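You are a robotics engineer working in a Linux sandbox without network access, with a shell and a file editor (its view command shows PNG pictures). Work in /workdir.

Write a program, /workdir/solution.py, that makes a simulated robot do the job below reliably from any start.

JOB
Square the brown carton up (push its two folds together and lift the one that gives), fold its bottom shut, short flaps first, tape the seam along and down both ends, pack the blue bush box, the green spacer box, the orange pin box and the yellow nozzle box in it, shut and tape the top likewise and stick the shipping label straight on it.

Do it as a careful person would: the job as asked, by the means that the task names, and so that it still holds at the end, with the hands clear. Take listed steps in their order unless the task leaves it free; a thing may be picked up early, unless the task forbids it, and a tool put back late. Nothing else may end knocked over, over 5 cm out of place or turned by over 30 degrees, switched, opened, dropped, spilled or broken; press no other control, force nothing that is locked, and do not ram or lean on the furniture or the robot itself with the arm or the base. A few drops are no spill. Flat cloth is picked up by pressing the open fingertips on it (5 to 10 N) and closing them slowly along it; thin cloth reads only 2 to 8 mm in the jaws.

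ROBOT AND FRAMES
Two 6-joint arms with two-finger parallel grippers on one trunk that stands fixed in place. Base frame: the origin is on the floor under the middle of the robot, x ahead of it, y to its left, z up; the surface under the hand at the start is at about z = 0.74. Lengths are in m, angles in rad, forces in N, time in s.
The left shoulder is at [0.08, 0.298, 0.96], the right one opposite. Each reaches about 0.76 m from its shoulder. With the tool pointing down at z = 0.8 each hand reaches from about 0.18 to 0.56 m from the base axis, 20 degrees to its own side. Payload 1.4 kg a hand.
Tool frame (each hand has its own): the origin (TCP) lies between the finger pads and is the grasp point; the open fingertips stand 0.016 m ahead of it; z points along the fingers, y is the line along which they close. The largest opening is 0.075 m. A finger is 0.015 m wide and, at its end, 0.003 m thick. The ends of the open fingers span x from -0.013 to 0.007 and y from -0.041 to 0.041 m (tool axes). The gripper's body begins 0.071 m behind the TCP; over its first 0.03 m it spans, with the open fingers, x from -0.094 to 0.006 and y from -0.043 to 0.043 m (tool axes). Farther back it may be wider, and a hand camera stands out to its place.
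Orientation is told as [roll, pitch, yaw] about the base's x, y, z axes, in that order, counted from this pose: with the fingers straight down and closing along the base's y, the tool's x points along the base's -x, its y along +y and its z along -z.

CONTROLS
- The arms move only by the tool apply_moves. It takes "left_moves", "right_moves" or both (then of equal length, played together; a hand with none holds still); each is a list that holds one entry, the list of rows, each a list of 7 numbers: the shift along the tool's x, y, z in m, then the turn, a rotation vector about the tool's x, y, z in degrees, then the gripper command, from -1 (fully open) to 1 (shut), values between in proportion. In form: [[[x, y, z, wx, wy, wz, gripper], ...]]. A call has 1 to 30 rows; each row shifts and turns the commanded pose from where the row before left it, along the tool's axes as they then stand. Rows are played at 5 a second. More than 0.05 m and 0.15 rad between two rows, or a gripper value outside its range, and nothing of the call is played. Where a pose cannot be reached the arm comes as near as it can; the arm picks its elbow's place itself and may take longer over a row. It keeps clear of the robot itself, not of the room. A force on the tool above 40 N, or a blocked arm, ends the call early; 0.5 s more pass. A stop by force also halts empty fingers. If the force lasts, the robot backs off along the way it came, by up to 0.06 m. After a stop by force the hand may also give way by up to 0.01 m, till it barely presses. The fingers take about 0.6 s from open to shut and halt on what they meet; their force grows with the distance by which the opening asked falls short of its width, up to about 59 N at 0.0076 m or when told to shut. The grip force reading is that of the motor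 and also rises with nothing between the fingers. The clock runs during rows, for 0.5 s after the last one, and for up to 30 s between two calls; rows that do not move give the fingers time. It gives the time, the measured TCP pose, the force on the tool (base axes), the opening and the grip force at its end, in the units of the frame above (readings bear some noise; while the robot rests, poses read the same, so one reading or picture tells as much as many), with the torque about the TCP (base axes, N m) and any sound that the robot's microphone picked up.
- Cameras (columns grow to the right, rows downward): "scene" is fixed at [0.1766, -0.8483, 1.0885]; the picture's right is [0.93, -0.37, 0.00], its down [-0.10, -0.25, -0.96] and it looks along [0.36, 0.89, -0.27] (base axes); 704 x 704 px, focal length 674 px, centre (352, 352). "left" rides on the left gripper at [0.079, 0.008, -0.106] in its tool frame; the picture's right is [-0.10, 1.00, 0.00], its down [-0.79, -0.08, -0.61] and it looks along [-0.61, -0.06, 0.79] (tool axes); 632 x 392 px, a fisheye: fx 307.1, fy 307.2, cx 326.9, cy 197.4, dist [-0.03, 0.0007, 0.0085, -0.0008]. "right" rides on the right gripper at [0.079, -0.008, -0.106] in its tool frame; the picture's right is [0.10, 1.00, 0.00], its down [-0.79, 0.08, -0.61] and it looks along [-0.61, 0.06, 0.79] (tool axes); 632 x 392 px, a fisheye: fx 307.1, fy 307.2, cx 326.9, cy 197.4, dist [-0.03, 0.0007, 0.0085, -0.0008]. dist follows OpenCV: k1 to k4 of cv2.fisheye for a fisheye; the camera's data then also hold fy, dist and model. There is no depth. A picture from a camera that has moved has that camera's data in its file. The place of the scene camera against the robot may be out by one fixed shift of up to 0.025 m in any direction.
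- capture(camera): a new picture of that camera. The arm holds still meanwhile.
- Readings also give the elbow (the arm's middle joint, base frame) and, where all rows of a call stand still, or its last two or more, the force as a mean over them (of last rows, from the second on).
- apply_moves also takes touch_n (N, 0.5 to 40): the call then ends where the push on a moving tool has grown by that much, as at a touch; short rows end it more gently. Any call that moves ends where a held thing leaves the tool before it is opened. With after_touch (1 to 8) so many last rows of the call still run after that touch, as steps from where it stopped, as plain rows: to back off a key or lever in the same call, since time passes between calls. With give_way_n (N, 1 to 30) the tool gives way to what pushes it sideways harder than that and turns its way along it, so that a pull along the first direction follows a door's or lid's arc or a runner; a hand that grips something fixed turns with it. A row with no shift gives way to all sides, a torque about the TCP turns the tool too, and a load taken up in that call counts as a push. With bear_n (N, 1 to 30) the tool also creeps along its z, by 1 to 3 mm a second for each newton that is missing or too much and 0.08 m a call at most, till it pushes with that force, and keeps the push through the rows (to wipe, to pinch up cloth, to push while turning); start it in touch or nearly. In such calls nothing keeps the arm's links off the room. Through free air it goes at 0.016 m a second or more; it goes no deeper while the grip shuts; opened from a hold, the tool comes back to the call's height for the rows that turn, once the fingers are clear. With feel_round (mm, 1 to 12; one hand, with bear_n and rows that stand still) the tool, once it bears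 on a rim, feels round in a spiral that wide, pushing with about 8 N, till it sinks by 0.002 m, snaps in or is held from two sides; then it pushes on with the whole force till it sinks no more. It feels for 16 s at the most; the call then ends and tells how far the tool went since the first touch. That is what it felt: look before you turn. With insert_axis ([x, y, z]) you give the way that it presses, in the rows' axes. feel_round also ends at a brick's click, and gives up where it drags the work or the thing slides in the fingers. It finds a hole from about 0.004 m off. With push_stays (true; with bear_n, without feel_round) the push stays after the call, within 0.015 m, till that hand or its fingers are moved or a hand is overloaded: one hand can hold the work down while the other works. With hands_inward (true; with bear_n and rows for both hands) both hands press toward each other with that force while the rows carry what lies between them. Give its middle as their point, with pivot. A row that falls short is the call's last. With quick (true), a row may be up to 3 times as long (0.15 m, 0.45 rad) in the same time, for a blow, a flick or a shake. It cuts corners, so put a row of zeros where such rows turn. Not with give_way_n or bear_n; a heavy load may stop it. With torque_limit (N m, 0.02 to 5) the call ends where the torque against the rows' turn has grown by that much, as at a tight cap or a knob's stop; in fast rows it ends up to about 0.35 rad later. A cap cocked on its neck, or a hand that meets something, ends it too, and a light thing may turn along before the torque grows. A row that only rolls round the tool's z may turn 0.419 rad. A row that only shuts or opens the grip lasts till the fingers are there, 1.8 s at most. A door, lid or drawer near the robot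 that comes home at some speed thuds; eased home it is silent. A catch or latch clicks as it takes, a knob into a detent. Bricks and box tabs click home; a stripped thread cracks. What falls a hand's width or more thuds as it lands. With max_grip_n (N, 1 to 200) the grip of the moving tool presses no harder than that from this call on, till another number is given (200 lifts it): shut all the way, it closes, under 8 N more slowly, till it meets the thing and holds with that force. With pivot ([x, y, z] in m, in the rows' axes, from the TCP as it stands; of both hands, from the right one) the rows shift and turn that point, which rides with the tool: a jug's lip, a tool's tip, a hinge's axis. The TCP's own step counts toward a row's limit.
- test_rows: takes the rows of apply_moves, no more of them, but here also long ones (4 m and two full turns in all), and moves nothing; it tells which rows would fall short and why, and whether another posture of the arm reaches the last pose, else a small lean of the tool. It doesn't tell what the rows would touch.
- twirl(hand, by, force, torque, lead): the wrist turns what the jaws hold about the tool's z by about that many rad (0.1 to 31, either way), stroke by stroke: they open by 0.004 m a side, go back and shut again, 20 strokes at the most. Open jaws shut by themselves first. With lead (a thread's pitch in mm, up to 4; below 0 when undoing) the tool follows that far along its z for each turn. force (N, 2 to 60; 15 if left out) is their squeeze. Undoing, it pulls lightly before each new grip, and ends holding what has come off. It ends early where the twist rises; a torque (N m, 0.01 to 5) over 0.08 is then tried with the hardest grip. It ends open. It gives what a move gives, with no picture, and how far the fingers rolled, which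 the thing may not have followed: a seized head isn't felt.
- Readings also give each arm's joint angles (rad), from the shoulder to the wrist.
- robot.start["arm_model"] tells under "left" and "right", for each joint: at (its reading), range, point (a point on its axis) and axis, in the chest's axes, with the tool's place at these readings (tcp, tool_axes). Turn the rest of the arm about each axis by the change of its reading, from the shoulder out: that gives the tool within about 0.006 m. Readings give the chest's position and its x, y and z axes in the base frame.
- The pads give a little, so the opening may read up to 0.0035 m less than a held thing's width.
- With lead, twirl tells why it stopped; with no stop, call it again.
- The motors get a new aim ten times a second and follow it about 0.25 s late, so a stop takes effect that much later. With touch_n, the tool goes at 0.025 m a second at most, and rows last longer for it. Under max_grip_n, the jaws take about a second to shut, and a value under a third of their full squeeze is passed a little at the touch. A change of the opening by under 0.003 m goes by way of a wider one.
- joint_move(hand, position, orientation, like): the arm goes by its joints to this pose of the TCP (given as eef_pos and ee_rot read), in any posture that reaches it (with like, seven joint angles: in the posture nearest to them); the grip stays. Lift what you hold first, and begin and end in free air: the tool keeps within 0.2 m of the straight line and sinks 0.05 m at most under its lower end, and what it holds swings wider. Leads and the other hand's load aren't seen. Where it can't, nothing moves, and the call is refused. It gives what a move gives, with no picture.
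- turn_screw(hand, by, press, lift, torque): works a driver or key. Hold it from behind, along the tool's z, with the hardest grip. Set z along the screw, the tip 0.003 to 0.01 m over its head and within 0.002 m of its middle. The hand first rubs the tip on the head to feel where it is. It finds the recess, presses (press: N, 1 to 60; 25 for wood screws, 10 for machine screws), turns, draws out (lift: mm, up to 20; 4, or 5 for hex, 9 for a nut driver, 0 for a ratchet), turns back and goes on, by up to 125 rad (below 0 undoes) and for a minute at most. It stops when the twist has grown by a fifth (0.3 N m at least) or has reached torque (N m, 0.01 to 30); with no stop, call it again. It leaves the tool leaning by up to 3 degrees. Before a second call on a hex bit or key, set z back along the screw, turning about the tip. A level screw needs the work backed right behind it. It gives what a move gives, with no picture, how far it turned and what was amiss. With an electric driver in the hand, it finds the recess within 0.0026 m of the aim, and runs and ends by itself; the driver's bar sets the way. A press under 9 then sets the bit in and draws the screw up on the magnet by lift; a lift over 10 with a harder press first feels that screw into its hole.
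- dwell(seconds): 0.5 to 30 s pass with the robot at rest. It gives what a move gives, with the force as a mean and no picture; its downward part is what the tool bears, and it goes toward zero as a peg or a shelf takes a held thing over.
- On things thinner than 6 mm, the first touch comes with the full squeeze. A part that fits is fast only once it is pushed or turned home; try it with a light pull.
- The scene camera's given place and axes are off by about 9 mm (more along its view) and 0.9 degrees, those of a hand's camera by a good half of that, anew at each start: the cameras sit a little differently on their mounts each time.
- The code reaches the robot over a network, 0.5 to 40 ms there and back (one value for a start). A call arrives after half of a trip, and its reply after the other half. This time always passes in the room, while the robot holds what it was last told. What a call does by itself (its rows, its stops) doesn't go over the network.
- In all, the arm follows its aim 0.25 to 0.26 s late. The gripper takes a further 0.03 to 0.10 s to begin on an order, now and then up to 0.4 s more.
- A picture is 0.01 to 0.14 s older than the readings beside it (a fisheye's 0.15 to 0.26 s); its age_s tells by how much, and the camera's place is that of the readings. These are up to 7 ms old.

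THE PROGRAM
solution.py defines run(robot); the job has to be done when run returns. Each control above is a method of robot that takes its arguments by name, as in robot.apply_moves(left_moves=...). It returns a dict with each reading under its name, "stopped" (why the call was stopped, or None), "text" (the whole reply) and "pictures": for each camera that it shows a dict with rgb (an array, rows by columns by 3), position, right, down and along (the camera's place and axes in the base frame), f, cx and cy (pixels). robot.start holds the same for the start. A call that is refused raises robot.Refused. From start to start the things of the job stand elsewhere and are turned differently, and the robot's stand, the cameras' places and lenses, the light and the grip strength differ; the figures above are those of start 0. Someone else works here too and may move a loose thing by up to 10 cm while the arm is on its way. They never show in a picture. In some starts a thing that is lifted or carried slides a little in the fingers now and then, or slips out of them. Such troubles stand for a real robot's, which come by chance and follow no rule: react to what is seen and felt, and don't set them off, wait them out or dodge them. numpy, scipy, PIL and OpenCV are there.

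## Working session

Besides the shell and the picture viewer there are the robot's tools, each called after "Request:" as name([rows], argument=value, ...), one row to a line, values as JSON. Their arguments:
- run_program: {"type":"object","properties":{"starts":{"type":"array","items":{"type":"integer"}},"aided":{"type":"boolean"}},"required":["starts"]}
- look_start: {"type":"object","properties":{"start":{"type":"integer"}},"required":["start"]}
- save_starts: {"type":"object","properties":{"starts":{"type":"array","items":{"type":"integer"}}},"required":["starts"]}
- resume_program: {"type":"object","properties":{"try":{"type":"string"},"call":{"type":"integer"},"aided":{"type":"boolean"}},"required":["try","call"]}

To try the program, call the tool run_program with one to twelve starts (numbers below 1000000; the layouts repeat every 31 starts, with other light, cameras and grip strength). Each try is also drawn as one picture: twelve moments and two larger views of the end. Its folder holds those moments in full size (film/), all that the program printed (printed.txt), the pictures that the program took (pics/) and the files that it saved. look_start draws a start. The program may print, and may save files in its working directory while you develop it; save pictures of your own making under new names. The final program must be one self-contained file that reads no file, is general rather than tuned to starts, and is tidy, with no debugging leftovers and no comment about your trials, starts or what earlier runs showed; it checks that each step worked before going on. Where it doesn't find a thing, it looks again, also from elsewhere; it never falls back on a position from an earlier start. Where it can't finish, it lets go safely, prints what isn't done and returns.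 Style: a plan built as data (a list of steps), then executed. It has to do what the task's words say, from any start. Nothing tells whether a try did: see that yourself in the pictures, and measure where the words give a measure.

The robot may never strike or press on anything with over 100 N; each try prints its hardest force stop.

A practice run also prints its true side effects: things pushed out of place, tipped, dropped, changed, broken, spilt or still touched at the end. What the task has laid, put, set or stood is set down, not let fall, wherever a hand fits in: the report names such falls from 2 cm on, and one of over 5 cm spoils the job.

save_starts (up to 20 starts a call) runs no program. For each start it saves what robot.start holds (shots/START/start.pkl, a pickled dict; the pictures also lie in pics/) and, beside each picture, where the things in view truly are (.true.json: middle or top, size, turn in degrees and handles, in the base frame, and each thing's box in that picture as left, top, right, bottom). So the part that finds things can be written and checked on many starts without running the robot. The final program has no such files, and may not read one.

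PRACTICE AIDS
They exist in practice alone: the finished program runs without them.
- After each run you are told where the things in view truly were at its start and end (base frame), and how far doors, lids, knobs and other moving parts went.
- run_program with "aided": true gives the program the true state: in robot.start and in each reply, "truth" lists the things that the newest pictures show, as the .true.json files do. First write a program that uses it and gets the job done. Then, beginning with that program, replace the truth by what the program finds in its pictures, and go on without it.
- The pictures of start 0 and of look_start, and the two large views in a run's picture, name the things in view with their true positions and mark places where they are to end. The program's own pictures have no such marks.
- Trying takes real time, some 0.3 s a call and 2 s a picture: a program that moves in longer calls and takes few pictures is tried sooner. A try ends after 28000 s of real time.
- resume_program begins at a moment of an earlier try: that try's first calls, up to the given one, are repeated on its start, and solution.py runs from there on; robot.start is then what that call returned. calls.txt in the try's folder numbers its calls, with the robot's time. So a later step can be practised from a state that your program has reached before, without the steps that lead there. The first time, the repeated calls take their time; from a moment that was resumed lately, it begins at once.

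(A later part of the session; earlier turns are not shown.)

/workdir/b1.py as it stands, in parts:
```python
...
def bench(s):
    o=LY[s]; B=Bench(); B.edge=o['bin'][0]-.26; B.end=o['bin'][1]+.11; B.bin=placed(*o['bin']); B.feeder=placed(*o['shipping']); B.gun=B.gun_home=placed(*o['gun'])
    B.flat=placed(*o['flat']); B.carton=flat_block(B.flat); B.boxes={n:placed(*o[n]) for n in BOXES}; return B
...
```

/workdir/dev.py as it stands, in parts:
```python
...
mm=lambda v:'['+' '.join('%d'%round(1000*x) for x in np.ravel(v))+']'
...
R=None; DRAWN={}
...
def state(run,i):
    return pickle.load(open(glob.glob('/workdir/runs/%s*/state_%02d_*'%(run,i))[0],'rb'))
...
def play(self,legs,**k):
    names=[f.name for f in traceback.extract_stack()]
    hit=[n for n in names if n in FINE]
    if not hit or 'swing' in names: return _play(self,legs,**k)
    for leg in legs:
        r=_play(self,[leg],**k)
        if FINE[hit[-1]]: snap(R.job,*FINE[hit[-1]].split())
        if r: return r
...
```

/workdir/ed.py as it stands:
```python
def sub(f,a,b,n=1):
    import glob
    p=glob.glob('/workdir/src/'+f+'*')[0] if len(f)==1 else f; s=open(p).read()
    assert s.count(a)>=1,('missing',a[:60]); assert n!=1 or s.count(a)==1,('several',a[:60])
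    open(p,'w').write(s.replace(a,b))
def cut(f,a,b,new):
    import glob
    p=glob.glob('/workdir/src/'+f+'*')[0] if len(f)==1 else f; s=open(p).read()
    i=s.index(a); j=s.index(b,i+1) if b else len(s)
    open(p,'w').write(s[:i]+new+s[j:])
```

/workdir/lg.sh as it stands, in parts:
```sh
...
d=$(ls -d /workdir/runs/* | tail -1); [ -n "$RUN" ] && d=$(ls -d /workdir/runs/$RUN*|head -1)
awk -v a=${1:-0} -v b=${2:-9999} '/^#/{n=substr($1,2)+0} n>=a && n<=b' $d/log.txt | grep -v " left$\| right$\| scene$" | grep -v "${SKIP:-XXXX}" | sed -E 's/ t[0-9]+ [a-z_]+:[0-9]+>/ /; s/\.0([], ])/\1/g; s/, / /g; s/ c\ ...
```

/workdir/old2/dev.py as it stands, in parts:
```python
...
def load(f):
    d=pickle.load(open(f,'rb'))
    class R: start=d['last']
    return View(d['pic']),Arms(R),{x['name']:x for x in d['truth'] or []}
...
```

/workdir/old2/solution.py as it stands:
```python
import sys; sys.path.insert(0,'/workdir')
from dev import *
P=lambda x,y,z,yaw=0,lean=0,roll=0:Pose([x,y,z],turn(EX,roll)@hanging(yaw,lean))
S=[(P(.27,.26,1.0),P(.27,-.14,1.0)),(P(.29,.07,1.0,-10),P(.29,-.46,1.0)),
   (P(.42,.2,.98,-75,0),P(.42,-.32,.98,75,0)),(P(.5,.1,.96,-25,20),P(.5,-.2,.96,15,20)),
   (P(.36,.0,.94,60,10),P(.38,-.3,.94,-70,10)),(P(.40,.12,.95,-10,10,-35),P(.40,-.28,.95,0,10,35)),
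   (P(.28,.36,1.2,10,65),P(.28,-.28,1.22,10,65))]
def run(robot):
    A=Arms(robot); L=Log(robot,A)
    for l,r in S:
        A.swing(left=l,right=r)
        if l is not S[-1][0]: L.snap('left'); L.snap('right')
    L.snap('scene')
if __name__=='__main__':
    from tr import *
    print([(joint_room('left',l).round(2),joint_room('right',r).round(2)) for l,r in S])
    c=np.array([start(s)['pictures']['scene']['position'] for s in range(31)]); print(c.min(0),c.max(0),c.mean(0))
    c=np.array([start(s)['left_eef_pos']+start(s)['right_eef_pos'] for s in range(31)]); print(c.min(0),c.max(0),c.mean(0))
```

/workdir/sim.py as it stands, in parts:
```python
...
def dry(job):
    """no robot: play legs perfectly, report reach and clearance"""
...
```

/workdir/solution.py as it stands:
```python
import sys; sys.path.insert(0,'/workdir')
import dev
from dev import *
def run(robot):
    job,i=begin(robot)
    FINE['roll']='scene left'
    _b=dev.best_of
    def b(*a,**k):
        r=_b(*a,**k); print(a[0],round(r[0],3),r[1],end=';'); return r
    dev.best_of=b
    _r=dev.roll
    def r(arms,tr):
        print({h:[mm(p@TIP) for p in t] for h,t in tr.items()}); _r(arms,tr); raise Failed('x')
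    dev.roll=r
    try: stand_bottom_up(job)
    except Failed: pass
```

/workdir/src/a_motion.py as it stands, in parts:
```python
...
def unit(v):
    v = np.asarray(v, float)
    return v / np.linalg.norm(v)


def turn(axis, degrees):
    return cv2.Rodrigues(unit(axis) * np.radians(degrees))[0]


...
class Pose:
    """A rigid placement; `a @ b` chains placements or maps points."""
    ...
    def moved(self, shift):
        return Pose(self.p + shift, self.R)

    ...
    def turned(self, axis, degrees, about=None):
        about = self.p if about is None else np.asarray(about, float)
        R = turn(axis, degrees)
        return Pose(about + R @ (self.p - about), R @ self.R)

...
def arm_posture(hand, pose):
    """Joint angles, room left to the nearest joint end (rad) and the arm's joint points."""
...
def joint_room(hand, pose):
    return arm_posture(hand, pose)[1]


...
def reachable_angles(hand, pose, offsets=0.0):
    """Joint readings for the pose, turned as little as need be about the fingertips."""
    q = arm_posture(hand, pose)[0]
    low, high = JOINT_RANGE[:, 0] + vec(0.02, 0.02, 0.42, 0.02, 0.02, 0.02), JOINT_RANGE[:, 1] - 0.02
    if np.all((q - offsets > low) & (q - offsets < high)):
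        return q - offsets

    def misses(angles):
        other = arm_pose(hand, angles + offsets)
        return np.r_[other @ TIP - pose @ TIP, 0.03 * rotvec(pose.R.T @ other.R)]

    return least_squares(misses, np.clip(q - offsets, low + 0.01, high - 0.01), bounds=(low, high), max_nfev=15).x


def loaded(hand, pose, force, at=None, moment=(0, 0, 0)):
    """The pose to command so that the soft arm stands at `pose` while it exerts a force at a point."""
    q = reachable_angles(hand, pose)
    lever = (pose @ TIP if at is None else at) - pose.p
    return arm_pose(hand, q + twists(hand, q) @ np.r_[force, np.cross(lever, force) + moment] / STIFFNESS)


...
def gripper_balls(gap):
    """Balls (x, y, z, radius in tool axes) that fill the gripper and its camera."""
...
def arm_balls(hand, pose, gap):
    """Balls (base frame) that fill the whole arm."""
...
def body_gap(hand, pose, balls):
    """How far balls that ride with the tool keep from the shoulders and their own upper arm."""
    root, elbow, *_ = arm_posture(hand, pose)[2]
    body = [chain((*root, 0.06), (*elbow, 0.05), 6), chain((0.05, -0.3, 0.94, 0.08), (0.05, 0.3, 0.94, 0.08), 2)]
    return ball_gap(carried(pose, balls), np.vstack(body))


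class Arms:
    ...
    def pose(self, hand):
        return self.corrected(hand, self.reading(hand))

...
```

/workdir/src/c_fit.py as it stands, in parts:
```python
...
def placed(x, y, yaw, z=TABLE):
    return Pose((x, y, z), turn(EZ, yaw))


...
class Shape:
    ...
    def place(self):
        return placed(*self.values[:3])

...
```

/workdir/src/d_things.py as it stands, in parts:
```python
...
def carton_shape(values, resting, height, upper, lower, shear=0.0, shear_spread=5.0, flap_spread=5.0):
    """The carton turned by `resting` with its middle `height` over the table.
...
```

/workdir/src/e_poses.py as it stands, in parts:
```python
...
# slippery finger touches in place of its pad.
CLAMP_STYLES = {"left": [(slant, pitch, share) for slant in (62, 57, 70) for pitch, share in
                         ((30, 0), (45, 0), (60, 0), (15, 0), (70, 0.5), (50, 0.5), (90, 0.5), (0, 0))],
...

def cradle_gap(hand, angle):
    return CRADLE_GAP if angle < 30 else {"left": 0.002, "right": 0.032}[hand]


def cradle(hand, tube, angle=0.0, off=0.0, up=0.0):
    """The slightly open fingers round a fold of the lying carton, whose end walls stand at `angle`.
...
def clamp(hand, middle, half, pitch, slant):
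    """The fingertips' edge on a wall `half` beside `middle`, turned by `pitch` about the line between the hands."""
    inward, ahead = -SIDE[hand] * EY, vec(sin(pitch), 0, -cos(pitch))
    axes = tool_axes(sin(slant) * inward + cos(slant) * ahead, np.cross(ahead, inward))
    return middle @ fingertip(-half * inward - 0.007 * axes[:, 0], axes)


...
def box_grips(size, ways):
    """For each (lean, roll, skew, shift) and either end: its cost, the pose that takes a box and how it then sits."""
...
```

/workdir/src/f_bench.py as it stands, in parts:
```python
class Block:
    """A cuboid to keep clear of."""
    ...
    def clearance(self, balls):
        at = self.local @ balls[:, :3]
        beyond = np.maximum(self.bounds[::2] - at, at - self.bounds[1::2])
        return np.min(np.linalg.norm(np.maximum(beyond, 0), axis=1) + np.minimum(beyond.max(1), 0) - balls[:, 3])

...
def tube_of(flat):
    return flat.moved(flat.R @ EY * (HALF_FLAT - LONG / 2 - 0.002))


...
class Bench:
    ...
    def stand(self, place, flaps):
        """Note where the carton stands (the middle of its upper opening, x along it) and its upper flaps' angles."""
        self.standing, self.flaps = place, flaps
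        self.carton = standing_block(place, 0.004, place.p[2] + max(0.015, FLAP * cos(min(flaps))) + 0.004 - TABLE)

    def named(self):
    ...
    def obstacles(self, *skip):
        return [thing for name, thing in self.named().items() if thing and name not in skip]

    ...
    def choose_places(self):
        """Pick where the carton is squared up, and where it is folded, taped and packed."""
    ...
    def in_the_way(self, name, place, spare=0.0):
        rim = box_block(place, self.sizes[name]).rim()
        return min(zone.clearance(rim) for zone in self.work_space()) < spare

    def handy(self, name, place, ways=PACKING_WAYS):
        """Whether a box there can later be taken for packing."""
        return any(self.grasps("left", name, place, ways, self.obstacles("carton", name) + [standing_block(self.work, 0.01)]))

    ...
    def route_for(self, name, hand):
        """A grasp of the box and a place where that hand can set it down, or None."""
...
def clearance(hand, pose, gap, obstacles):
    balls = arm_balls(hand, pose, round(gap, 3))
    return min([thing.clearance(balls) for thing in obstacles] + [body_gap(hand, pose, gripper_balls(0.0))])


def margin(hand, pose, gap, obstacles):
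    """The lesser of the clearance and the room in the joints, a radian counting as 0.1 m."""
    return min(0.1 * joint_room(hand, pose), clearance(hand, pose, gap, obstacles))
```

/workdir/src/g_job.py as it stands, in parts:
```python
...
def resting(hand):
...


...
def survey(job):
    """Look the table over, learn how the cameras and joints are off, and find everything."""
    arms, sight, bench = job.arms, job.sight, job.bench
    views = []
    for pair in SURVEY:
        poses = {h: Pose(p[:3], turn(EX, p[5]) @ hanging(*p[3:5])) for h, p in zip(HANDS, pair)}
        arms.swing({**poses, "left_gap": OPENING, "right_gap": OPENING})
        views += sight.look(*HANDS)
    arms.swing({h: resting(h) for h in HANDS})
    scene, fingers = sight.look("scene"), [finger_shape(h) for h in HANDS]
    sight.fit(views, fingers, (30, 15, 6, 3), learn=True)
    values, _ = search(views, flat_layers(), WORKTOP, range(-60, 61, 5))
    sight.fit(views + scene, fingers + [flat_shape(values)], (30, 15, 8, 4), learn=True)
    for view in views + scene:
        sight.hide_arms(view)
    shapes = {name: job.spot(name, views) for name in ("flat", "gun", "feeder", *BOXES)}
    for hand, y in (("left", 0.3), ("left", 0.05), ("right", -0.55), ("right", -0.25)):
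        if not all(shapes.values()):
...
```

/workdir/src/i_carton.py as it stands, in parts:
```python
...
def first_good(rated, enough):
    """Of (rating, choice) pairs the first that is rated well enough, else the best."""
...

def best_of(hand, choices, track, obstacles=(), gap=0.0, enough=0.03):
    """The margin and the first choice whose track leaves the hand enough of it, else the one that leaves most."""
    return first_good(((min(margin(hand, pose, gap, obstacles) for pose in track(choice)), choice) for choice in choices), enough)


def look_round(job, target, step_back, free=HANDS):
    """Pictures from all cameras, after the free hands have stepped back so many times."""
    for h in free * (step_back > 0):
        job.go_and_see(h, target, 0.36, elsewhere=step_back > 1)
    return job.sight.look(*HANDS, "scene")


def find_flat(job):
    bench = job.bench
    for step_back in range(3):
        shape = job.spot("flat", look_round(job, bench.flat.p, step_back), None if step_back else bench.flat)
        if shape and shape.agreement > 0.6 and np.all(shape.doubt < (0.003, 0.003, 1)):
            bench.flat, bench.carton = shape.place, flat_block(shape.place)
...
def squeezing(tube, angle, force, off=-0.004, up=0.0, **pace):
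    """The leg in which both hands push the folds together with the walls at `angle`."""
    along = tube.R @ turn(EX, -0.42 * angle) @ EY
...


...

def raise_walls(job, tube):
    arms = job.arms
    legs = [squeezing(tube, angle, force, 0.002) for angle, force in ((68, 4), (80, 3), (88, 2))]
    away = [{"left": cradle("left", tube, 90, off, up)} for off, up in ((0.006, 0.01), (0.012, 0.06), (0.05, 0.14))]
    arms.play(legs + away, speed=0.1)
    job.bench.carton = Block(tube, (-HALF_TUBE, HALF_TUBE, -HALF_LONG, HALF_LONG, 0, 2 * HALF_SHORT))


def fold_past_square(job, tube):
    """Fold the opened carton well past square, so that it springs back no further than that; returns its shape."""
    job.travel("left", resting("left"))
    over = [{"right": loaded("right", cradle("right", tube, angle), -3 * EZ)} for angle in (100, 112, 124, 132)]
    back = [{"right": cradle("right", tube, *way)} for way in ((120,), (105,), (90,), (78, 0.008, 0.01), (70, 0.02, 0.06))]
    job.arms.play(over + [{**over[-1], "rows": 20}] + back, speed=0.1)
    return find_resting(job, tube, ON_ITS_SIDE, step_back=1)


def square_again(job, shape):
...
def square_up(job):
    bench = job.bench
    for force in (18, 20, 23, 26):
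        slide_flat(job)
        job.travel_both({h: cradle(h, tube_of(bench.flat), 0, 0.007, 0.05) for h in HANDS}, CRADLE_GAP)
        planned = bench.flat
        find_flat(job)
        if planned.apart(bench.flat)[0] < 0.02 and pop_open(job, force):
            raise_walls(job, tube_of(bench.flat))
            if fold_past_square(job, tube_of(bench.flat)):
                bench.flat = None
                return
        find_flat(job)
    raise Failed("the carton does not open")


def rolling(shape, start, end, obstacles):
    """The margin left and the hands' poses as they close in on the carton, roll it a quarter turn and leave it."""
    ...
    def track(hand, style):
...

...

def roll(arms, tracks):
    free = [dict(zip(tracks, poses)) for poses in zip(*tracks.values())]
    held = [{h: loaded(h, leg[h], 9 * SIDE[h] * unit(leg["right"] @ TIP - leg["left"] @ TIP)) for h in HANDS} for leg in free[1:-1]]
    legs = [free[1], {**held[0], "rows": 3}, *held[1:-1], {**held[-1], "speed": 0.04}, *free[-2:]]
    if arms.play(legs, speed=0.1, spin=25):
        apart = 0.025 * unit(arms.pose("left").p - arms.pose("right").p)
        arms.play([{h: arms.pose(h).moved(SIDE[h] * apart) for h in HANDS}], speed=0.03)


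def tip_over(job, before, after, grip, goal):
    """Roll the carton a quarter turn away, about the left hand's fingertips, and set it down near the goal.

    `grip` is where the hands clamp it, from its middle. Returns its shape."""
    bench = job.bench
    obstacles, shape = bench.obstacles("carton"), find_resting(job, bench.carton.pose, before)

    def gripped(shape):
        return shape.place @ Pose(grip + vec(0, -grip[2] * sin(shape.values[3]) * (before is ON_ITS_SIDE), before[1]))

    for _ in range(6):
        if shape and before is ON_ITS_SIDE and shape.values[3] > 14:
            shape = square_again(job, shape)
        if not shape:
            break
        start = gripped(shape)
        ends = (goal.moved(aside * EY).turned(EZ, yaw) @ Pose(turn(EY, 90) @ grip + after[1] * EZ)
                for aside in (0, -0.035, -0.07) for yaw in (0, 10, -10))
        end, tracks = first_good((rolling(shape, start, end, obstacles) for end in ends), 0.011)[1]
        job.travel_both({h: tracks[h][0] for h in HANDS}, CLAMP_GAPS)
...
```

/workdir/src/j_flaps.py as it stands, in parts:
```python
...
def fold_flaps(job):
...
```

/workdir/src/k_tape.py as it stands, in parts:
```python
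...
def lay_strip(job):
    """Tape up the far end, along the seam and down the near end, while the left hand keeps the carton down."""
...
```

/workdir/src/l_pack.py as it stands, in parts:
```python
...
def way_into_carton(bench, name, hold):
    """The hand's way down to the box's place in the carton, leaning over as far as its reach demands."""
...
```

View /workdir/m.png

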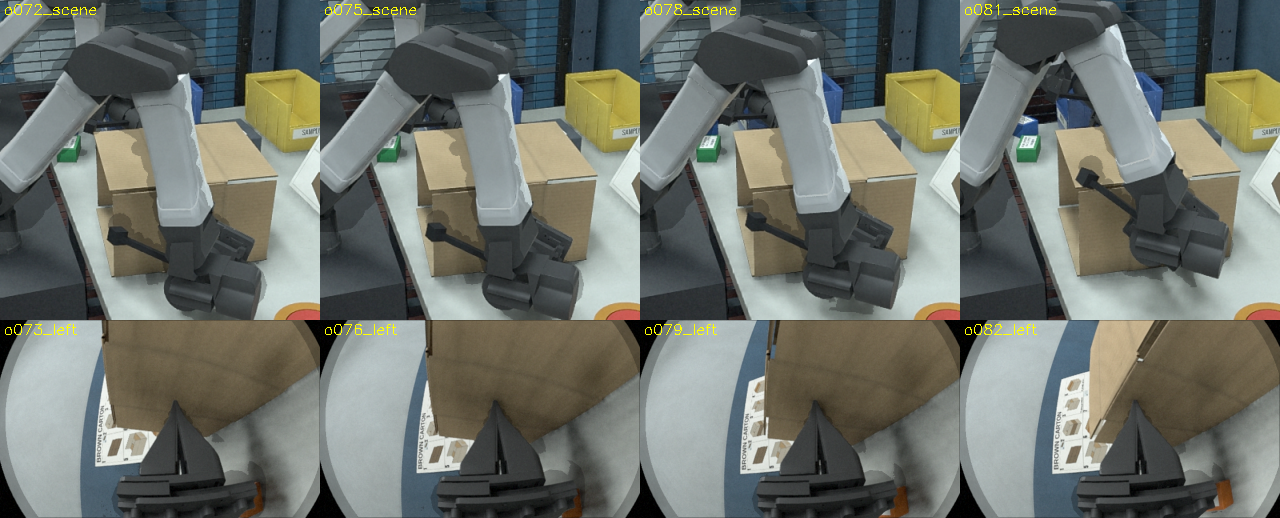

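```bash
cd /workdir && cat ed.py && cat > e.py <<'E'
from ed import *
sub('a','vec(0.02, 0.02, 0.42, 0.02, 0.02, 0.02)','vec(0.02, 0.02, 0.51, 0.02, 0.02, 0.02)')
cut('i','def roll(arms','def tip_over','''def roll(arms, tracks, force):
    """Clamp the carton, closing in further by what the hands found missing, and lead them along their tracks."""
    def across(leg):
        return leg["right"] @ TIP - leg["left"] @ TIP

    def clamping(leg, deeper=0.0, **pace):
        inward = {h: SIDE[h] * unit(across(leg)) for h in HANDS}
        return {**{h: loaded(h, leg[h].moved(deeper * inward[h]), force * inward[h]) for h in HANDS}, **pace}

    free = [dict(zip(tracks, poses)) for poses in zip(*tracks.values())]
    arms.play([free[1], clamping(free[1], rows=3)], speed=0.1)
    missing = np.linalg.norm(across(free[1])) - np.linalg.norm(across({h: arms.pose(h) for h in HANDS}))
    held = partial(clamping, deeper=np.clip(missing / 2, 0, 0.008))
    if arms.play([held(free[1], rows=2), *map(held, free[2:-2]), held(free[-2], speed=0.04), *free[-2:]], speed=0.1, spin=25):
        apart = 0.025 * unit(arms.pose("left").p - arms.pose("right").p)
        arms.play([{h: arms.pose(h).moved(SIDE[h] * apart) for h in HANDS}], speed=0.03)


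''')
sub('i','''                            for h in HANDS})
            place''','''                            for h in HANDS}, min(8 + attempt, 11))
            place''')
sub('i','''    for _ in range(6):
        if shape and before''','''    for attempt in range(6):
        if shape and before''')
E
python3 e.py
cat > b5.py <<'E'
from b1 import *
def parked(s):
    B=bench(s); B.choose_places()
    for _ in range(8):
        todo=[n for n in BOXES if B.in_the_way(n,B.boxes[n]) or not B.handy(n,B.boxes[n])]
        r=next(((n,r) for h,n in product(HANDS,todo) for r in [B.route_for(n,h)] if r),None)
        if not r: break
        B.boxes[r[0]]=r[1][1]
    return B
if not os.path.exists('parked.pk'): pickle.dump({s:parked(s) for s in range(31)},open('parked.pk','wb'))
PK=pickle.load(open('parked.pk','rb'))
E
cat > t.py <<'E'
from b5 import *
import dev
def plan(B,place,before,after,grip,goal):
    shape=carton_shape((*place.p[:2],place.yaw),*before); start=shape.place@Pose(grip+before[1]*EZ); obs=B.obstacles('carton')
    ends = (goal.moved(aside * EY).turned(EZ, yaw) @ Pose(turn(EY, 90) @ grip + after[1] * EZ) for aside in (0, -0.035, -0.07) for yaw in (0, 10, -10))
    best=(-9,)
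    for i,end in enumerate(ends):
        L.clear(); m=rolling(shape,start,end,obs)[0]; best=max(best,(m,-i,list(L)))
        if m>.011: break
    return ' |%d '%-best[1]+' '.join('%2d(%d,%d,%.1f)'%(1000*m,*s) for m,s in best[2])
L=[]; _b=best_of
def b(*a): r=_b(*a); L.append(r); return r
dev.best_of=b
for h in HANDS: CLAMP_STYLES[h]=[s for s in CLAMP_STYLES[h] if s[0]!=57]
for s,B in PK.items():
    x,y,_=B.work.p
    print('%2d'%s,plan(B,B.squaring,ON_ITS_SIDE,CROSSWISE,.02*EZ,placed(x+.01,(B.squaring.p[1]+y)/2,-12))+plan(B,B.work,BOTTOM_UP,ON_ITS_END,.005*EZ,placed(x+.025,y,-22))+plan(B,placed(x+.025,y,-22),ON_ITS_END,UPRIGHT,-.025*EX,placed(x,y,-25)),flush=True)
E
time python3 t.py
```

```text
def sub(f,a,b,n=1):
    import glob
    p=glob.glob('/workdir/src/'+f+'*')[0] if len(f)==1 else f; s=open(p).read()
    assert s.count(a)>=1,('missing',a[:60]); assert n!=1 or s.count(a)==1,('several',a[:60])
    open(p,'w').write(s.replace(a,b))
def cut(f,a,b,new):
    import glob
    p=glob.glob('/workdir/src/'+f+'*')[0] if len(f)==1 else f; s=open(p).read()
    i=s.index(a); j=s.index(b,i+1) if b else len(s)
    open(p,'w').write(s[:i]+new+s[j:])
 0  |0 22(62,45,0.0) 30(62,60,1.0) |0 39(62,30,0.0) 12(62,40,1.0) |0 19(62,30,0.0) 12(62,40,1.0)
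 1  |3 11(62,0,0.0) 18(62,70,1.0) |3 22(62,30,0.0) 11(62,50,1.0) |8  4(62,45,0.0) 12(62,40,1.0)
 2  |0 20(62,45,0.0) 30(62,60,1.0) |0 39(62,30,0.0) 12(62,40,1.0) |0 19(62,30,0.0) 12(62,40,1.0)
 3  |0 25(62,30,0.0) 14(62,60,1.0) |1 29(62,30,0.0) 13(62,50,1.0) |8 16(62,45,0.0) 14(62,40,1.0)
 4  |5  2(62,60,0.0) 20(62,60,1.0) |1  8(62,50,0.5) 11(62,50,1.0) |7  7(62,15,0.0) 10(62,50,1.0)
 5  |0 12(62,70,0.5) 12(62,70,1.0) |3 23(62,30,0.0) 13(62,50,1.0) |7  6(62,0,0.0) 10(62,50,1.0)
 6  |5  2(62,60,0.0) 20(62,60,1.0) |0 17(62,50,0.5) 12(62,40,1.0) |3 11(62,0,0.0) 12(62,40,1.0)
 7  |0  5(62,30,0.0) 12(62,70,1.0) |0 17(62,50,0.5) 12(62,40,1.0) |6  9(62,0,0.0) 12(62,40,1.0)
 8  |3  6(62,60,0.0) 15(62,70,1.0) |1 25(62,30,0.0) 11(62,50,1.0) |1 19(62,30,0.0) 12(62,40,1.0)
 9  |0 11(62,0,0.0) 21(62,70,1.0) |0 31(62,30,0.0) 12(62,40,1.0) |0 19(62,30,0.0) 12(62,40,1.0)
10  |0  2(62,45,0.0) 12(62,70,1.0) |1  2(62,30,0.0) 11(62,50,1.0) |4 -2(62,0,0.0) 10(62,50,1.0)
11  |0 13(62,70,0.5) 19(62,70,1.0) |0 39(62,30,0.0) 12(62,40,1.0) |0 19(62,30,0.0) 12(62,40,1.0)
12  |0 -10(62,70,0.5) 12(62,70,1.0) |3 18(62,30,0.0) 13(70,40,1.0) |4  9(62,0,0.0) 10(62,50,1.0)
13  |8 -2(70,90,0.5)  4(62,70,1.0) |8  7(62,60,0.0) 15(62,40,1.0) |8 -12(62,30,0.0) 12(62,40,1.0)
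14  |3  8(62,50,0.5) 12(62,70,1.0) |3 23(62,30,0.0) 13(62,50,1.0) |4  6(62,0,0.0) 10(62,40,1.0)
15  |0 -5(62,0,0.0) 12(62,70,1.0) |3 13(62,30,0.0) 13(70,40,1.0) |6  9(62,0,0.0) 12(62,40,1.0)
16  |0 -4(62,0,0.0) 12(62,70,1.0) |0 17(62,50,0.5) 12(62,40,1.0) |4 11(62,0,0.0) 10(62,50,1.0)
17  |0  4(62,50,0.5)  5(62,70,1.0) |1 -5(62,30,0.0) 11(62,50,1.0) |7 -10(62,0,0.0) 10(62,50,1.0)
18  |0  8(62,70,0.5) 12(62,70,1.0) |3 23(62,30,0.0) 13(62,50,1.0) |7  6(62,0,0.0) 10(62,50,1.0)
19  |5  2(62,60,0.0) 20(62,60,1.0) |1  8(62,50,0.5) 11(62,50,1.0) |7  7(62,15,0.0) 10(62,50,1.0)
20  |0  5(62,30,0.0) 12(62,70,1.0) |0 17(62,50,0.5) 12(62,40,1.0) |6  2(62,30,0.0) 12(62,40,1.0)
21  |0 -12(62,0,0.0) 12(62,70,1.0) |6  9(62,15,0.0) 10(62,50,1.0) |6 -2(62,0,0.0) 12(62,40,1.0)
22  |8 18(62,60,0.0) 13(62,60,1.0) |7  1(62,50,0.5)  1(62,60,1.0) |7 -14(62,15,0.0)  8(62,60,1.0)
23  |0 16(62,30,0.0) 21(62,70,1.0) |1 31(62,30,0.0) 13(62,50,1.0) |3 18(62,45,0.0) 12(62,40,1.0)
24  |8 21(62,60,0.0) 13(62,60,1.0) |7  1(62,50,0.5)  1(62,60,1.0) |7 -14(62,15,0.0)  8(62,60,1.0)
25  |0 22(62,30,0.0) 19(62,70,1.0) |0 28(62,30,0.0) 12(62,40,1.0) |0 15(62,30,0.0) 12(62,40,1.0)
26  |3 11(62,50,0.5) 13(62,70,1.0) |7  1(62,50,0.5)  1(62,60,1.0) |7 -14(62,15,0.0)  8(62,60,1.0)
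27  |0 15(62,45,0.0) 12(62,70,1.0) |1 18(62,30,0.0) 11(62,50,1.0) |6  7(62,60,0.0) 12(62,40,1.0)
28  |0 14(62,70,0.5) 12(62,70,1.0) |1 24(62,30,0.0) 13(62,50,1.0) |3 15(62,45,0.0) 12(62,40,1.0)
29  |0  8(62,70,0.5) 12(62,70,1.0) |3 23(62,30,0.0) 13(62,50,1.0) |4  6(62,0,0.0) 10(62,40,1.0)
30  |0 11(62,50,0.5) 12(62,70,1.0) |3 23(62,30,0.0) 13(62,50,1.0) |7  6(62,0,0.0) 10(62,50,1.0)
real	4m28.668s
user	4m28.671s
sys	0m0.080s
```

```bash
cd /workdir && cat > b6.py <<'E'
from b5 import *
import dev
def why(B,h,tr,gap):
    c=[]
    for i,p in enumerate(tr):
        q,r,_=arm_posture(h,p); bl=arm_balls(h,p,gap)
        c+=[(.1*r,i,'j%d'%(1+np.argmin(np.r_[q-JOINT_RANGE[:,0],JOINT_RANGE[:,1]-q])%6) if q[2]>.6 else 'str'),(body_gap(h,p,gripper_balls(0.)),i,'body')]
        for n,t in B.named().items():
            if t and n!='carton':
                v=[t.clearance(b[None]) for b in bl] if t.clearance(bl)<.01 else [1]
                c.append((min(v),i,n+str(np.argmin(v))))
    return '%d:%s'%min(c)[1:]
def plan(B,place,before,after,grip,goal):
    shape=carton_shape((*place.p[:2],place.yaw),*before); start=shape.place@Pose(grip+before[1]*EZ); obs=B.obstacles('carton')
    ends = (goal.moved(aside * EY).turned(EZ, yaw) @ Pose(turn(EY, 90) @ grip + after[1] * EZ) for aside in (0, -0.035, -0.07) for yaw in (0, 10, -10))
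    best=(-9,)
    for i,end in enumerate(ends):
        L.clear(); m,(_,tr)=rolling(shape,start,end,obs); best=max(best,(m,-i,list(L),tr,end))
        if m>.011: break
    return ' |%d '%-best[1]+' '.join('%2d(%s)'%(1000*m,','.join('%g'%x for x in s))+(why(B,h,best[3][h],CLAMP_GAPS[h]) if m<.005 else '') for h,(m,s) in zip(HANDS,best[2])),best[4]@Pose(-turn(EY, 90) @ grip)
L=[]; _b=best_of
def b(*a): r=_b(*a); L.append(r); return r
dev.best_of=b
def go(ss):
  for s in ss:
    B=PK[s]; x,y,_=B.work.p
    a,_=plan(B,B.squaring,ON_ITS_SIDE,CROSSWISE,.02*EZ,placed(x+.01,(B.squaring.p[1]+y)/2,-12)); b,e=plan(B,B.work,BOTTOM_UP,ON_ITS_END,.005*EZ,placed(x+.025,y,-22))
    print('%2d'%s,mm(B.feeder.p[:2]),a+b+plan(B,e,ON_ITS_END,UPRIGHT,-.025*EX,placed(x,y,-25))[0],flush=True)
E
cat > e.py <<'E'
from ed import *
cut('i','def best_of','def look_round','''def best_of(hand, choices, track, obstacles=(), gap=0.0, enough=0.03):
    """The margin and the first choice whose track leaves the hand enough of it, else the one that leaves most."""
    best = (-np.inf, None)
    for choice in choices:
        room, poses = np.inf, track(choice)
        for pose in poses[-1:] + poses[:-1]:
            room = min(room, margin(hand, pose, gap, obstacles))
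            if room <= best[0]:
                break
        else:
            best = (room, choice)
        if best[0] >= enough:
            break
    return best


''')
E
python3 e.py; cat > t.py <<'E'
from b6 import *
for h in HANDS: CLAMP_STYLES[h]=[s for s in CLAMP_STYLES[h] if s[0]!=57]
CLAMP_STYLES['left']=list(product((62,),(30,45,60,15,75,0,90,-15),(0,.5,.25,-.25,.75)))
print(len(gripper_balls(0.)))
go((4,10,12,13,15,17,21,22))
E
time python3 t.py
```

```text
45
 4 [612 31]  |0  2(62,60,0.5)0:bin1 12(62,70,1) |0 10(62,45,0.25) 12(62,40,1) |7 10(62,0,-0.25) 10(62,50,1)
10 [570 55]  |0  2(62,45,0)0:bin46 12(62,70,1) |6  4(62,75,-0.25)0:bin45 11(62,50,1) |4 -2(62,15,0)0:label33 13(62,70,1)
12 [620 105]  |0 -9(62,75,0.5)0:bin2 12(62,70,1) |0 11(62,45,0.25) 12(62,40,1) |3 11(62,0,-0.25) 12(62,40,1)
13 [504 81]  |0 -5(62,60,0)0:label19  5(62,70,1) |6  7(62,60,-0.25) 11(62,50,1) |8 -12(62,75,0.5)10:str 13(62,70,1)
15 [633 49]  |0 -5(62,0,0)1:j6 12(62,70,1) |0 12(62,45,0.25) 12(62,40,1) |3 11(62,0,-0.25) 12(62,40,1)
17 [550 47]  |5 12(62,60,-0.25) 15(62,70,1) |6  2(62,75,-0.25)10:label21 11(62,50,1) |7 -7(62,15,0.25)0:label44 13(62,70,1)
21 [570 105]  |0 -12(62,0,0)0:bin45 12(62,70,1) |6  9(62,15,0) 10(62,50,1) |6  0(62,45,0.5)10:orange19 13(62,70,1)
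22 [726 76]  |8 18(62,60,0) 13(62,60,1) |7  3(62,45,0.5)0:bin1  1(62,60,1)0:j4 |6  5(62,15,-0.25) 12(62,40,1)
real	0m22.796s
user	0m22.913s
sys	0m0.040s
```

```bash
cd /workdir && cat > e.py <<'E'
from ed import *
cut('e','CLAMP_STYLES =','def cradle_gap','''CLAMP_STYLES = {"left": [(62, pitch, share) for share in (0, 0.25, 0.5, -0.25) for pitch in (30, 45, 60, 15, 75, 0)],
                "right": list(product((62, 70), (70, 80, 60, 90, 50, 100, 40, 30), (1,)))}


''')
cut('i','def raise_walls','def fold_past_square','''def raise_walls(job, tube):
    """Bring the walls upright, and the carton along to where the left hand has room to clamp it; returns that place."""
    def room(place):
        middle = place.moved(0.11 * EZ)
        return best_of("left", (30, 45, 60), lambda pitch: [clamp("left", middle, HALF_LONG + 0.025, pitch, 62)], obstacles)[0]

    obstacles = job.bench.obstacles("carton")
    places = [tube @ Pose(-shift * EY) for shift in np.linspace(0, 0.06, 5)]
    goal = first_good(((room(place), place) for place in places), 0.012)[1]
    legs = [squeezing(*stage, 0.002) for stage in ((tube, 68, 4), (tube, 80, 3), (goal, 84, 3), (goal, 88, 2))]
    away = [{"left": cradle("left", goal, 90, off, up)} for off, up in ((0.006, 0.01), (0.012, 0.06), (0.05, 0.14))]
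    job.arms.play(legs + away, speed=0.1)
    job.bench.carton = Block(goal, (-HALF_TUBE, HALF_TUBE, -HALF_LONG, HALF_LONG, 0, 2 * HALF_SHORT))
    return goal


''')
sub('i','''            raise_walls(job, tube_of(bench.flat))
            if fold_past_square(job, tube_of(bench.flat)):''','''            if fold_past_square(job, raise_walls(job, tube_of(bench.flat))):''')
sub('i','''        ends = (goal.moved(aside * EY).turned(EZ, yaw) @ Pose(turn(EY, 90) @ grip + after[1] * EZ)
                for aside in (0, -0.035, -0.07) for yaw in (0, 10, -10))
''','''        ends = (place @ Pose(turn(EY, 90) @ grip + after[1] * EZ) for place in landing_places(bench, goal))
''')
sub('i','def tip_over','''def landing_places(bench, goal):
    nearest = min(0, max(bench.edge + 0.1 - goal.p[0], -0.04))
    return [goal.moved(vec(x, y, 0)).turned(EZ, yaw) for x in (0, nearest) for y in (0, -0.035, -0.07) for yaw in (0, 10, -10)]


def tip_over''')
sub('b6.py','''(goal.moved(aside * EY).turned(EZ, yaw) @ Pose(turn(EY, 90) @ grip + after[1] * EZ) for aside in (0, -0.035, -0.07) for yaw in (0, 10, -10))''','''(place @ Pose(turn(EY, 90) @ grip + after[1] * EZ) for place in landing_places(B, goal))''')
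sub('b6.py','''    a,_=plan(B,B.squaring,''','''    J=lambda:0; J.bench=B; J.arms=J; J.play=lambda *a,**k:0; sq=B.squaring; B.squaring=raise_walls(J,sq); print('%2.0f'%(1000*sq.apart(B.squaring)[0]),end=' ')
    a,_=plan(B,B.squaring,''')
E
python3 e.py; cat > t.py <<'E'
from b6 import *
go((4,5,7,10,12,13,15,17,20,21,22,26))
E
time python3 t.py
cat > b7.py <<'E'
from b5 import *
import dev
from sim import dry
def mkjob(s):
    job=state('078_start22',5)[0]; job.bench=B=PK[s]; B.flat=None; dry(job); job.arms.sent={h:resting(h) for h in HANDS}; job.arms.lag=lambda *a:0
    dev.seen_grip=lambda j,g:g; dev.steer=lambda j:None
    def fc(job,upper=None,**k):
        if upper is not None: B.flaps=upper
    dev.find_carton=fc
    return job,B
def go(s,work=None,phases=(0,1)):
    job,B=mkjob(s); B.work=work or B.work
    for top in phases:
        print('--',s,top,mm(B.work.p),round(B.work.yaw)); B.bottom_down=bool(top); B.stand(B.work.moved(((HALF_SHUT if top else HALF_TUBE)+HINGE)*EZ),OPEN)
        if top:
            for n in BOXES:
                w=way_into_carton(B,n,box_grips(BOXES[n],PACKING_WAYS)[0][2]); print(n,'%.2f'%min(joint_room('left',p) for p in w),'l%.0f'%np.degrees(np.arccos(-w[-1].R[2,2])),end=' ')
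            print(); B.boxes={}
        fold_flaps(job); lay_strip(job)
if __name__=='__main__':
    for s in (22,3,13): go(s)
E
python3 b7.py
```

```text
45  4 [612 31]  |0 13(62,60,0.5) 14(62,70,1) |9 16(62,30,0.25) 15(62,40,1) |15 11(62,0,0) 10(62,40,1)
 0  5 [670 55]  |0 14(62,60,0.5) 12(62,70,1) |3 23(62,30,0) 13(62,50,1) |6 19(62,30,0) 12(62,40,1)
15  7 [642 61]  |2 11(62,45,0) 21(62,60,1) |0 16(62,30,0.25) 12(62,40,1) |6 11(62,0,-0.25) 12(62,40,1)
30 10 [570 55]  |5 12(62,60,-0.25) 18(62,70,1) |10  9(62,15,0.25) 11(62,50,1) |13  6(62,0,0) 11(62,60,1)
60 12 [620 105]  |0 14(62,60,0.5) 12(62,70,1) |0 11(62,45,0.25) 12(62,40,1) |3 11(62,0,-0.25) 12(62,40,1)
30 13 [504 81]  |5 16(62,60,-0.25) 12(62,70,1) |6  7(62,60,-0.25) 11(62,50,1) |16 -4(62,75,0.25)0:feeder19 13(62,70,1)
45 15 [633 49]  |2 14(62,60,0.5) 15(62,70,1) |0 12(62,45,0.25) 12(62,40,1) |3 11(62,0,-0.25) 12(62,40,1)
 0 17 [550 47]  |5 12(62,60,-0.25) 15(62,70,1) |13  8(62,15,-0.25)  7(62,50,1) |16 13(62,45,-0.25) 13(62,70,1)
15 20 [674 98]  |2 12(62,45,0) 21(62,60,1) |0 16(62,30,0.25) 12(62,40,1) |5  8(62,15,-0.25) 10(62,30,1)
60 21 [570 105]  |11  9(62,60,0.5)  7(62,50,1) |6  9(62,15,0) 10(62,50,1) |15 17(62,75,0) 13(62,70,1)
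 0 22 [726 76]  |8 18(62,60,0) 13(62,60,1) |7  3(62,45,0.25)0:bin1  1(62,60,1)0:j4 |6  5(62,15,-0.25) 12(62,40,1)
 0 26 [746 49]  |3 11(62,45,0.5) 13(62,70,1) |7  3(62,45,0.25)0:bin1  1(62,60,1)0:j4 |6  5(62,15,-0.25) 12(62,40,1)
-- 22 0 [470 -60 740] -28
   fold_long_flaps 118 r.reach[-5, 0, 0]
   take_gun 73 r.handle[-15, 1]
   take_gun 76 r.handle[-24, 0]
   lay_gun 88 r.table[6, 1]
   take_gun 73 r.handle[-15, 1] r.table[8, 1]
   take_gun 76 r.handle[-23, 0]
   lay_gun 88 r.table[6, 1]
-- 22 1 [470 -60 740] -28
blue 0.11 l32 green 0.11 l32 orange 0.11 l34 yellow 0.11 l32 
   take_gun 73 r.handle[-15, 1] r.table[8, 1]
   take_gun 76 r.handle[-23, 0]
   lay_gun 88 r.table[6, 1]
-- 3 0 [420 -110 740] -28
   take_gun 73 r.handle[-15, 1]
   take_gun 76 r.handle[-24, 0]
   lay_gun 88 r.table[6, 1]
   take_gun 73 r.handle[-15, 1] r.table[8, 1] r.rolls[1, 1]
   take_gun 76 r.handle[-23, 0]
   lay_gun 88 r.table[6, 1]
-- 3 1 [420 -110 740] -28
blue 0.10 l32 green 0.12 l32 orange 0.13 l34 yellow 0.11 l32 
   take_gun 73 r.handle[-15, 1] r.table[8, 1] r.rolls[1, 1]
   take_gun 76 r.handle[-23, 0]
   roll_tape 126 r.stand[6, 0]
   lay_gun 88 r.table[6, 1]
-- 13 0 [410 -120 740] -28
   take_gun 73 r.handle[-15, 1]
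   take_gun 76 r.handle[-24, 0]
   lay_gun 88 r.table[6, 1]
   take_gun 73 r.handle[-15, 1] r.table[8, 1]
   take_gun 76 r.handle[-23, 0]
   lay_gun 88 r.table[6, 1]
-- 13 1 [410 -120 740] -28
blue 0.11 l34 green 0.10 l32 orange 0.14 l34 yellow 0.15 l32 
   take_gun 73 r.handle[-15, 1] r.table[8, 1]
   take_gun 76 r.handle[-23, 0]
   roll_tape 126 r.stand[7, 0]
   lay_gun 88 r.table[6, 1]
real	0m38.997s
user	0m39.122s
sys	0m0.040s
```

```bash
cd /workdir && for s in 3 13 17; do grep -A1 "fold_short_flaps:8[79]\|fold_short_flaps:90" runs/078_start$s/log.txt | grep ":89 \|fit" | head -24 | sed -E 's/ t[0-9]+ [a-z_]+:[0-9]+>fold_short_flaps:89//; s/\.0([], ])/\1/g; s/, / /g; s/w0 //g; s/w0\.[0-9] //g; s/ c\[[-0-9 ]*\] t90//' | cut -c1-130; echo; done
```

```text
#84 |l [271 -66 994] F[0 -1 0] |r [556 -197 986] F[-3 0 -2] in[419 -111 921] y-33 rw=84
#85 |l [288 -77 1001] F[-2 2 -2] |r [532 -185 992] F[-5 -1 -3] in[419 -111 921] y-33 lbf=4 rbf=4 rw=84
#86 |l [298 -83 1000] F[-3 5 -2] |r [523 -180 990] F[8 0 5] in[420 -111 921] y-33 lbf=11 rbf=11 rw=84
#87 |l [307 -84 995] F[-6 7 -2] |r [515 -178 987] F[2 -1 4] in[420 -118 921] y-32 lbf=14 rbf=18 rw=85
#88 |l [319 -89 992] F[-6 2 2] |r [503 -176 982] F[0 -3 -1] in[426 -124 921] y-33 lbf=25 rbf=33 rw=88
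#89 |l [333 -101 987] F[-7 6 0] |r [483 -164 974] F[7 -1 2] in[438 -135 921] y-31 lbf=35 rbf=60 rw=93
#90 |l [341 -106 978] F[-4 3 4] |r [479 -161 964] F[6 -2 3] in[438 -135 921] y-31 lbf=51 rbf=69 rw=93
#91 |l [346 -109 969] F[-5 5 4] |r [476 -159 954] F[7 -2 4] in[438 -135 921] y-31 lbf=65 rbf=78 rw=92
#92 |l [350 -112 955] F[-6 6 3] |r [471 -156 941] F[5 0 3] in[437 -135 921] y-31 lbf=88 rbf=88 rw=92
#93 |l [353 -114 946] F[-1 1 5] |r [467 -155 931] F[6 -1 3] in[437 -135 921] y-31 lbf=102 rbf=96 rw=92
#116 |l [309 -84 999] F[1 -2 2] |r [498 -179 986] F[5 0 2] in[421 -116 921] y-30 lbf=52 rbf=48 rw=92
#117 |l [331 -93 988] F[-2 3 -2] |r [480 -173 973] F[4 0 2] in[418 -115 921] y-30 lbf=52 rbf=49 rw=91
#118 |l [337 -97 977] F[-3 2 0] |r [472 -169 966] F[5 1 2] in[418 -115 921] y-30 lbf=63 rbf=60 rw=90
#119 |l [342 -100 966] F[-3 4 1] |r [468 -166 955] F[0 -2 2] in[418 -115 921] y-30 lbf=76 rbf=72 rw=90
#120 |l [345 -102 954] F[1 -3 4] |r [465 -164 944] F[3 -1 2] in[418 -115 921] y-30 lbf=90 rbf=84 rw=90
#121 |l [349 -106 944] F[-1 -2 5] |r [463 -162 932] F[2 -1 5] in[417 -114 921] y-30 lbf=100 rbf=96 rw=90
#376 |l [264 -70 910] F[-1 1 1] |r [547 -188 898] F[-6 0 -1] bbf=90 fbf=90 lbf=90 rbf=90 rw=91
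#377 |l [282 -81 915] F[-2 3 -2] |r [530 -182 903] F[8 0 1] bbf=90 fbf=90 lbf=90 ltf=5 rbf=90 rtf=2 rw=91
#378 |l [292 -86 914] F[-3 3 -1] |r [519 -176 906] F[-4 -3 -1] bbf=90 fbf=90 lbf=90 ltf=11 rbf=90 rtf=9 rw=91
#379 |l [299 -84 909] F[-5 6 2] |r [509 -171 904] F[8 -2 3] bbf=90 fbf=90 lbf=90 ltf=18 rbf=90 rtf=14 rw=91
#380 |l [311 -87 903] F[-7 4 1] |r [503 -169 900] F[6 -1 5] bbf=90 fbf=90 lbf=90 ltf=25 rbf=90 rtf=29 rw=91
#381 |l [325 -94 898] F[-4 0 2] |r [482 -165 890] F[4 -1 2] bbf=90 fbf=90 lbf=90 ltf=49 rbf=90 rtf=48 rw=91
#382 |l [335 -101 891] F[-6 6 2] |r [473 -161 880] F[7 -1 2] bbf=90 fbf=90 lbf=90 ltf=64 rbf=90 rtf=62 rw=91
#383 |l [344 -107 884] F[-5 6 3] |r [470 -160 870] F[2 -3 4] bbf=90 fbf=90 lbf=90 ltf=73 rbf=90 rtf=74 rw=91

#112 |l [259 -78 991] F[0 0 0] |r [547 -198 994] F[6 0 1] in[399 -115 921] y-30 rw=79
#113 |l [274 -90 994] F[-4 3 -1] |r [525 -187 996] F[-5 -1 -2] in[404 -118 921] y-29 lbf=4 rbf=5 rw=80
#114 |l [286 -94 993] F[-5 6 -2] |r [517 -181 996] F[7 -1 3] in[409 -119 921] y-29 lbf=10 rbf=12 rw=83
#115 |l [296 -95 991] F[-3 0 2] |r [507 -178 993] F[7 -1 3] in[409 -130 921] y-26 lbf=14 rbf=19 rw=86
#116 |l [307 -100 986] F[-6 6 -2] |r [498 -176 989] F[8 -2 2] in[415 -134 921] y-25 lbf=24 rbf=30 rw=89
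#117 |l [323 -112 982] F[-6 5 0] |r [475 -165 979] F[5 -1 2] in[430 -143 921] y-23 lbf=34 rbf=60 rw=93
#118 |l [331 -116 974] F[-7 7 2] |r [472 -164 971] F[5 0 3] in[429 -144 921] y-23 lbf=46 rbf=68 rw=93
#119 |l [338 -119 964] F[-5 1 6] |r [468 -161 960] F[4 -1 3] in[429 -143 921] y-23 lbf=61 rbf=76 rw=92
#120 |l [342 -122 949] F[-2 0 7] |r [464 -159 948] F[3 -1 3] in[429 -143 921] y-23 lbf=84 rbf=86 rw=92
#121 |l [341 -122 938] F[1 -2 7] |r [462 -158 936] F[0 0 3] in[429 -143 921] y-23 lbf=102 rbf=95 rw=92
#144 |l [295 -90 990] F[0 -1 0] |r [486 -186 992] F[5 1 2] in[401 -124 921] y-28 lbf=51 rbf=48 rw=89
#145 |l [317 -99 980] F[0 -2 0] |r [465 -178 980] F[5 1 2] in[400 -124 921] y-29 lbf=51 rbf=49 rw=89
#146 |l [323 -103 970] F[-3 5 0] |r [460 -175 970] F[4 0 2] in[400 -124 921] y-29 lbf=61 rbf=60 rw=89
#147 |l [328 -105 961] F[-4 4 0] |r [455 -173 960] F[0 -2 3] in[400 -124 921] y-29 lbf=72 rbf=71 rw=89
#148 |l [334 -110 950] F[-1 0 4] |r [452 -170 947] F[3 -2 4] in[400 -124 921] y-28 lbf=86 rbf=85 rw=89
#149 |l [335 -111 937] F[1 -1 4] |r [450 -168 936] F[5 -2 4] in[400 -124 921] y-28 lbf=98 rbf=97 rw=89
#421 |l [254 -77 905] F[1 0 1] |r [528 -219 904] F[1 0 0] bbf=90 lbf=90 rbf=90 rw=88
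#422 |l [274 -86 908] F[-3 3 -2] |r [509 -207 910] F[5 0 1] bbf=90 lbf=90 ltf=4 rbf=90 rtf=4 rw=88
#423 |l [282 -90 907] F[-4 4 0] |r [500 -203 913] F[5 0 0] bbf=90 lbf=90 ltf=10 rbf=90 rtf=10 rw=88
#424 |l [289 -94 907] F[-4 2 1] |r [490 -198 910] F[2 -2 3] bbf=90 lbf=90 ltf=17 rbf=90 rtf=18 rw=88
#425 |l [303 -100 900] F[-9 7 0] |r [484 -196 906] F[5 -3 4] bbf=90 lbf=90 ltf=21 rbf=90 rtf=34 rw=88
#426 |l [319 -106 897] F[-6 4 0] |r [468 -189 896] F[0 -2 2] bbf=90 lbf=90 ltf=43 rbf=90 rtf=49 rw=88
#427 |l [327 -110 888] F[-6 6 2] |r [457 -186 886] F[6 -1 3] bbf=90 lbf=90 ltf=59 rbf=90 rtf=60 rw=88
#428 |l [334 -114 876] F[-6 4 2] |r [451 -184 876] F[1 -1 3] bbf=90 lbf=90 ltf=71 rbf=90 rtf=75 rw=88

#122 |l [251 -84 997] F[0 0 0] |r [539 -200 988] F[3 0 2] in[396 -112 921] y-30 rw=78
#123 |l [268 -97 1000] F[-3 4 -3] |r [523 -189 995] F[5 -1 2] in[402 -116 921] y-30 lbf=4 rbf=5 rw=79
#124 |l [278 -102 999] F[-4 3 0] |r [513 -182 996] F[4 -2 1] in[407 -118 921] y-30 lbf=10 rbf=11 rw=83
#125 |l [288 -101 994] F[-3 0 2] |r [504 -180 994] F[7 -2 2] in[410 -126 921] y-28 lbf=12 rbf=19 rw=87
#126 |l [300 -108 992] F[-3 -1 3] |r [495 -176 989] F[6 -3 2] in[417 -131 921] y-27 lbf=22 rbf=32 rw=91
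#127 |l [316 -121 987] F[-2 -3 4] |r [473 -166 981] F[4 0 3] in[428 -139 921] y-25 lbf=34 rbf=59 rw=93
#128 |l [323 -125 979] F[-5 7 0] |r [469 -164 969] F[3 -1 3] in[428 -139 921] y-25 lbf=46 rbf=69 rw=93
#129 |l [330 -128 969] F[-1 0 7] |r [466 -162 960] F[5 0 4] in[427 -139 921] y-25 lbf=62 rbf=76 rw=92
#130 |l [333 -130 956] F[-2 2 8] |r [461 -160 947] F[4 0 3] in[427 -139 921] y-25 lbf=83 rbf=86 rw=92
#131 |l [335 -130 942] F[2 -3 6] |r [458 -159 935] F[2 0 3] in[427 -139 921] y-25 lbf=105 rbf=95 rw=92
#154 |l [295 -97 1002] F[2 -4 2] |r [488 -189 993] F[-3 0 -2] in[406 -126 921] y-29 lbf=53 rbf=48 rw=90
#155 |l [316 -106 985] F[-2 4 -1] |r [468 -182 979] F[4 0 2] in[406 -126 921] y-29 lbf=53 rbf=49 rw=90
#156 |l [323 -110 975] F[-2 3 0] |r [462 -178 970] F[4 -1 2] in[406 -126 921] y-29 lbf=62 rbf=61 rw=90
#157 |l [328 -112 963] F[-4 3 2] |r [458 -176 960] F[4 -1 2] in[406 -126 921] y-29 lbf=76 rbf=72 rw=90
#158 |l [331 -113 952] F[-3 4 1] |r [453 -173 948] F[-2 -2 0] in[406 -126 921] y-29 lbf=90 rbf=84 rw=90
#159 |l [335 -115 942] F[1 -5 4] |r [451 -172 936] F[2 -1 5] in[406 -126 921] y-29 lbf=102 rbf=95 rw=90
#413 |l [249 -82 905] F[0 0 2] |r [532 -212 905] F[1 1 0] bbf=90 fbf=90 lbf=90 rbf=90 rw=91
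#414 |l [268 -92 913] F[-2 4 0] |r [513 -200 910] F[1 0 -1] bbf=90 fbf=90 lbf=90 ltf=3 rbf=90 rtf=3 rw=91
#415 |l [278 -97 912] F[-4 4 -1] |r [504 -195 912] F[-1 -1 -2] bbf=90 fbf=90 lbf=90 ltf=9 rbf=90 rtf=10 rw=91
#416 |l [284 -95 906] F[-6 5 0] |r [495 -190 910] F[7 0 1] bbf=90 fbf=90 lbf=90 ltf=16 rbf=90 rtf=14 rw=91
#417 |l [296 -100 901] F[-7 4 0] |r [488 -188 907] F[6 -1 4] bbf=90 fbf=90 lbf=90 ltf=20 rbf=90 rtf=31 rw=91
#418 |l [316 -111 900] F[-6 5 2] |r [473 -183 896] F[7 0 3] bbf=90 fbf=90 lbf=90 ltf=41 rbf=90 rtf=51 rw=91
#419 |l [324 -116 890] F[-5 6 3] |r [459 -180 886] F[5 -1 3] bbf=90 fbf=90 lbf=90 ltf=59 rbf=90 rtf=64 rw=91
#420 |l [328 -119 879] F[-5 6 3] |r [455 -177 875] F[3 -1 5] bbf=90 fbf=90 lbf=90 ltf=71 rbf=90 rtf=77 rw=91
```

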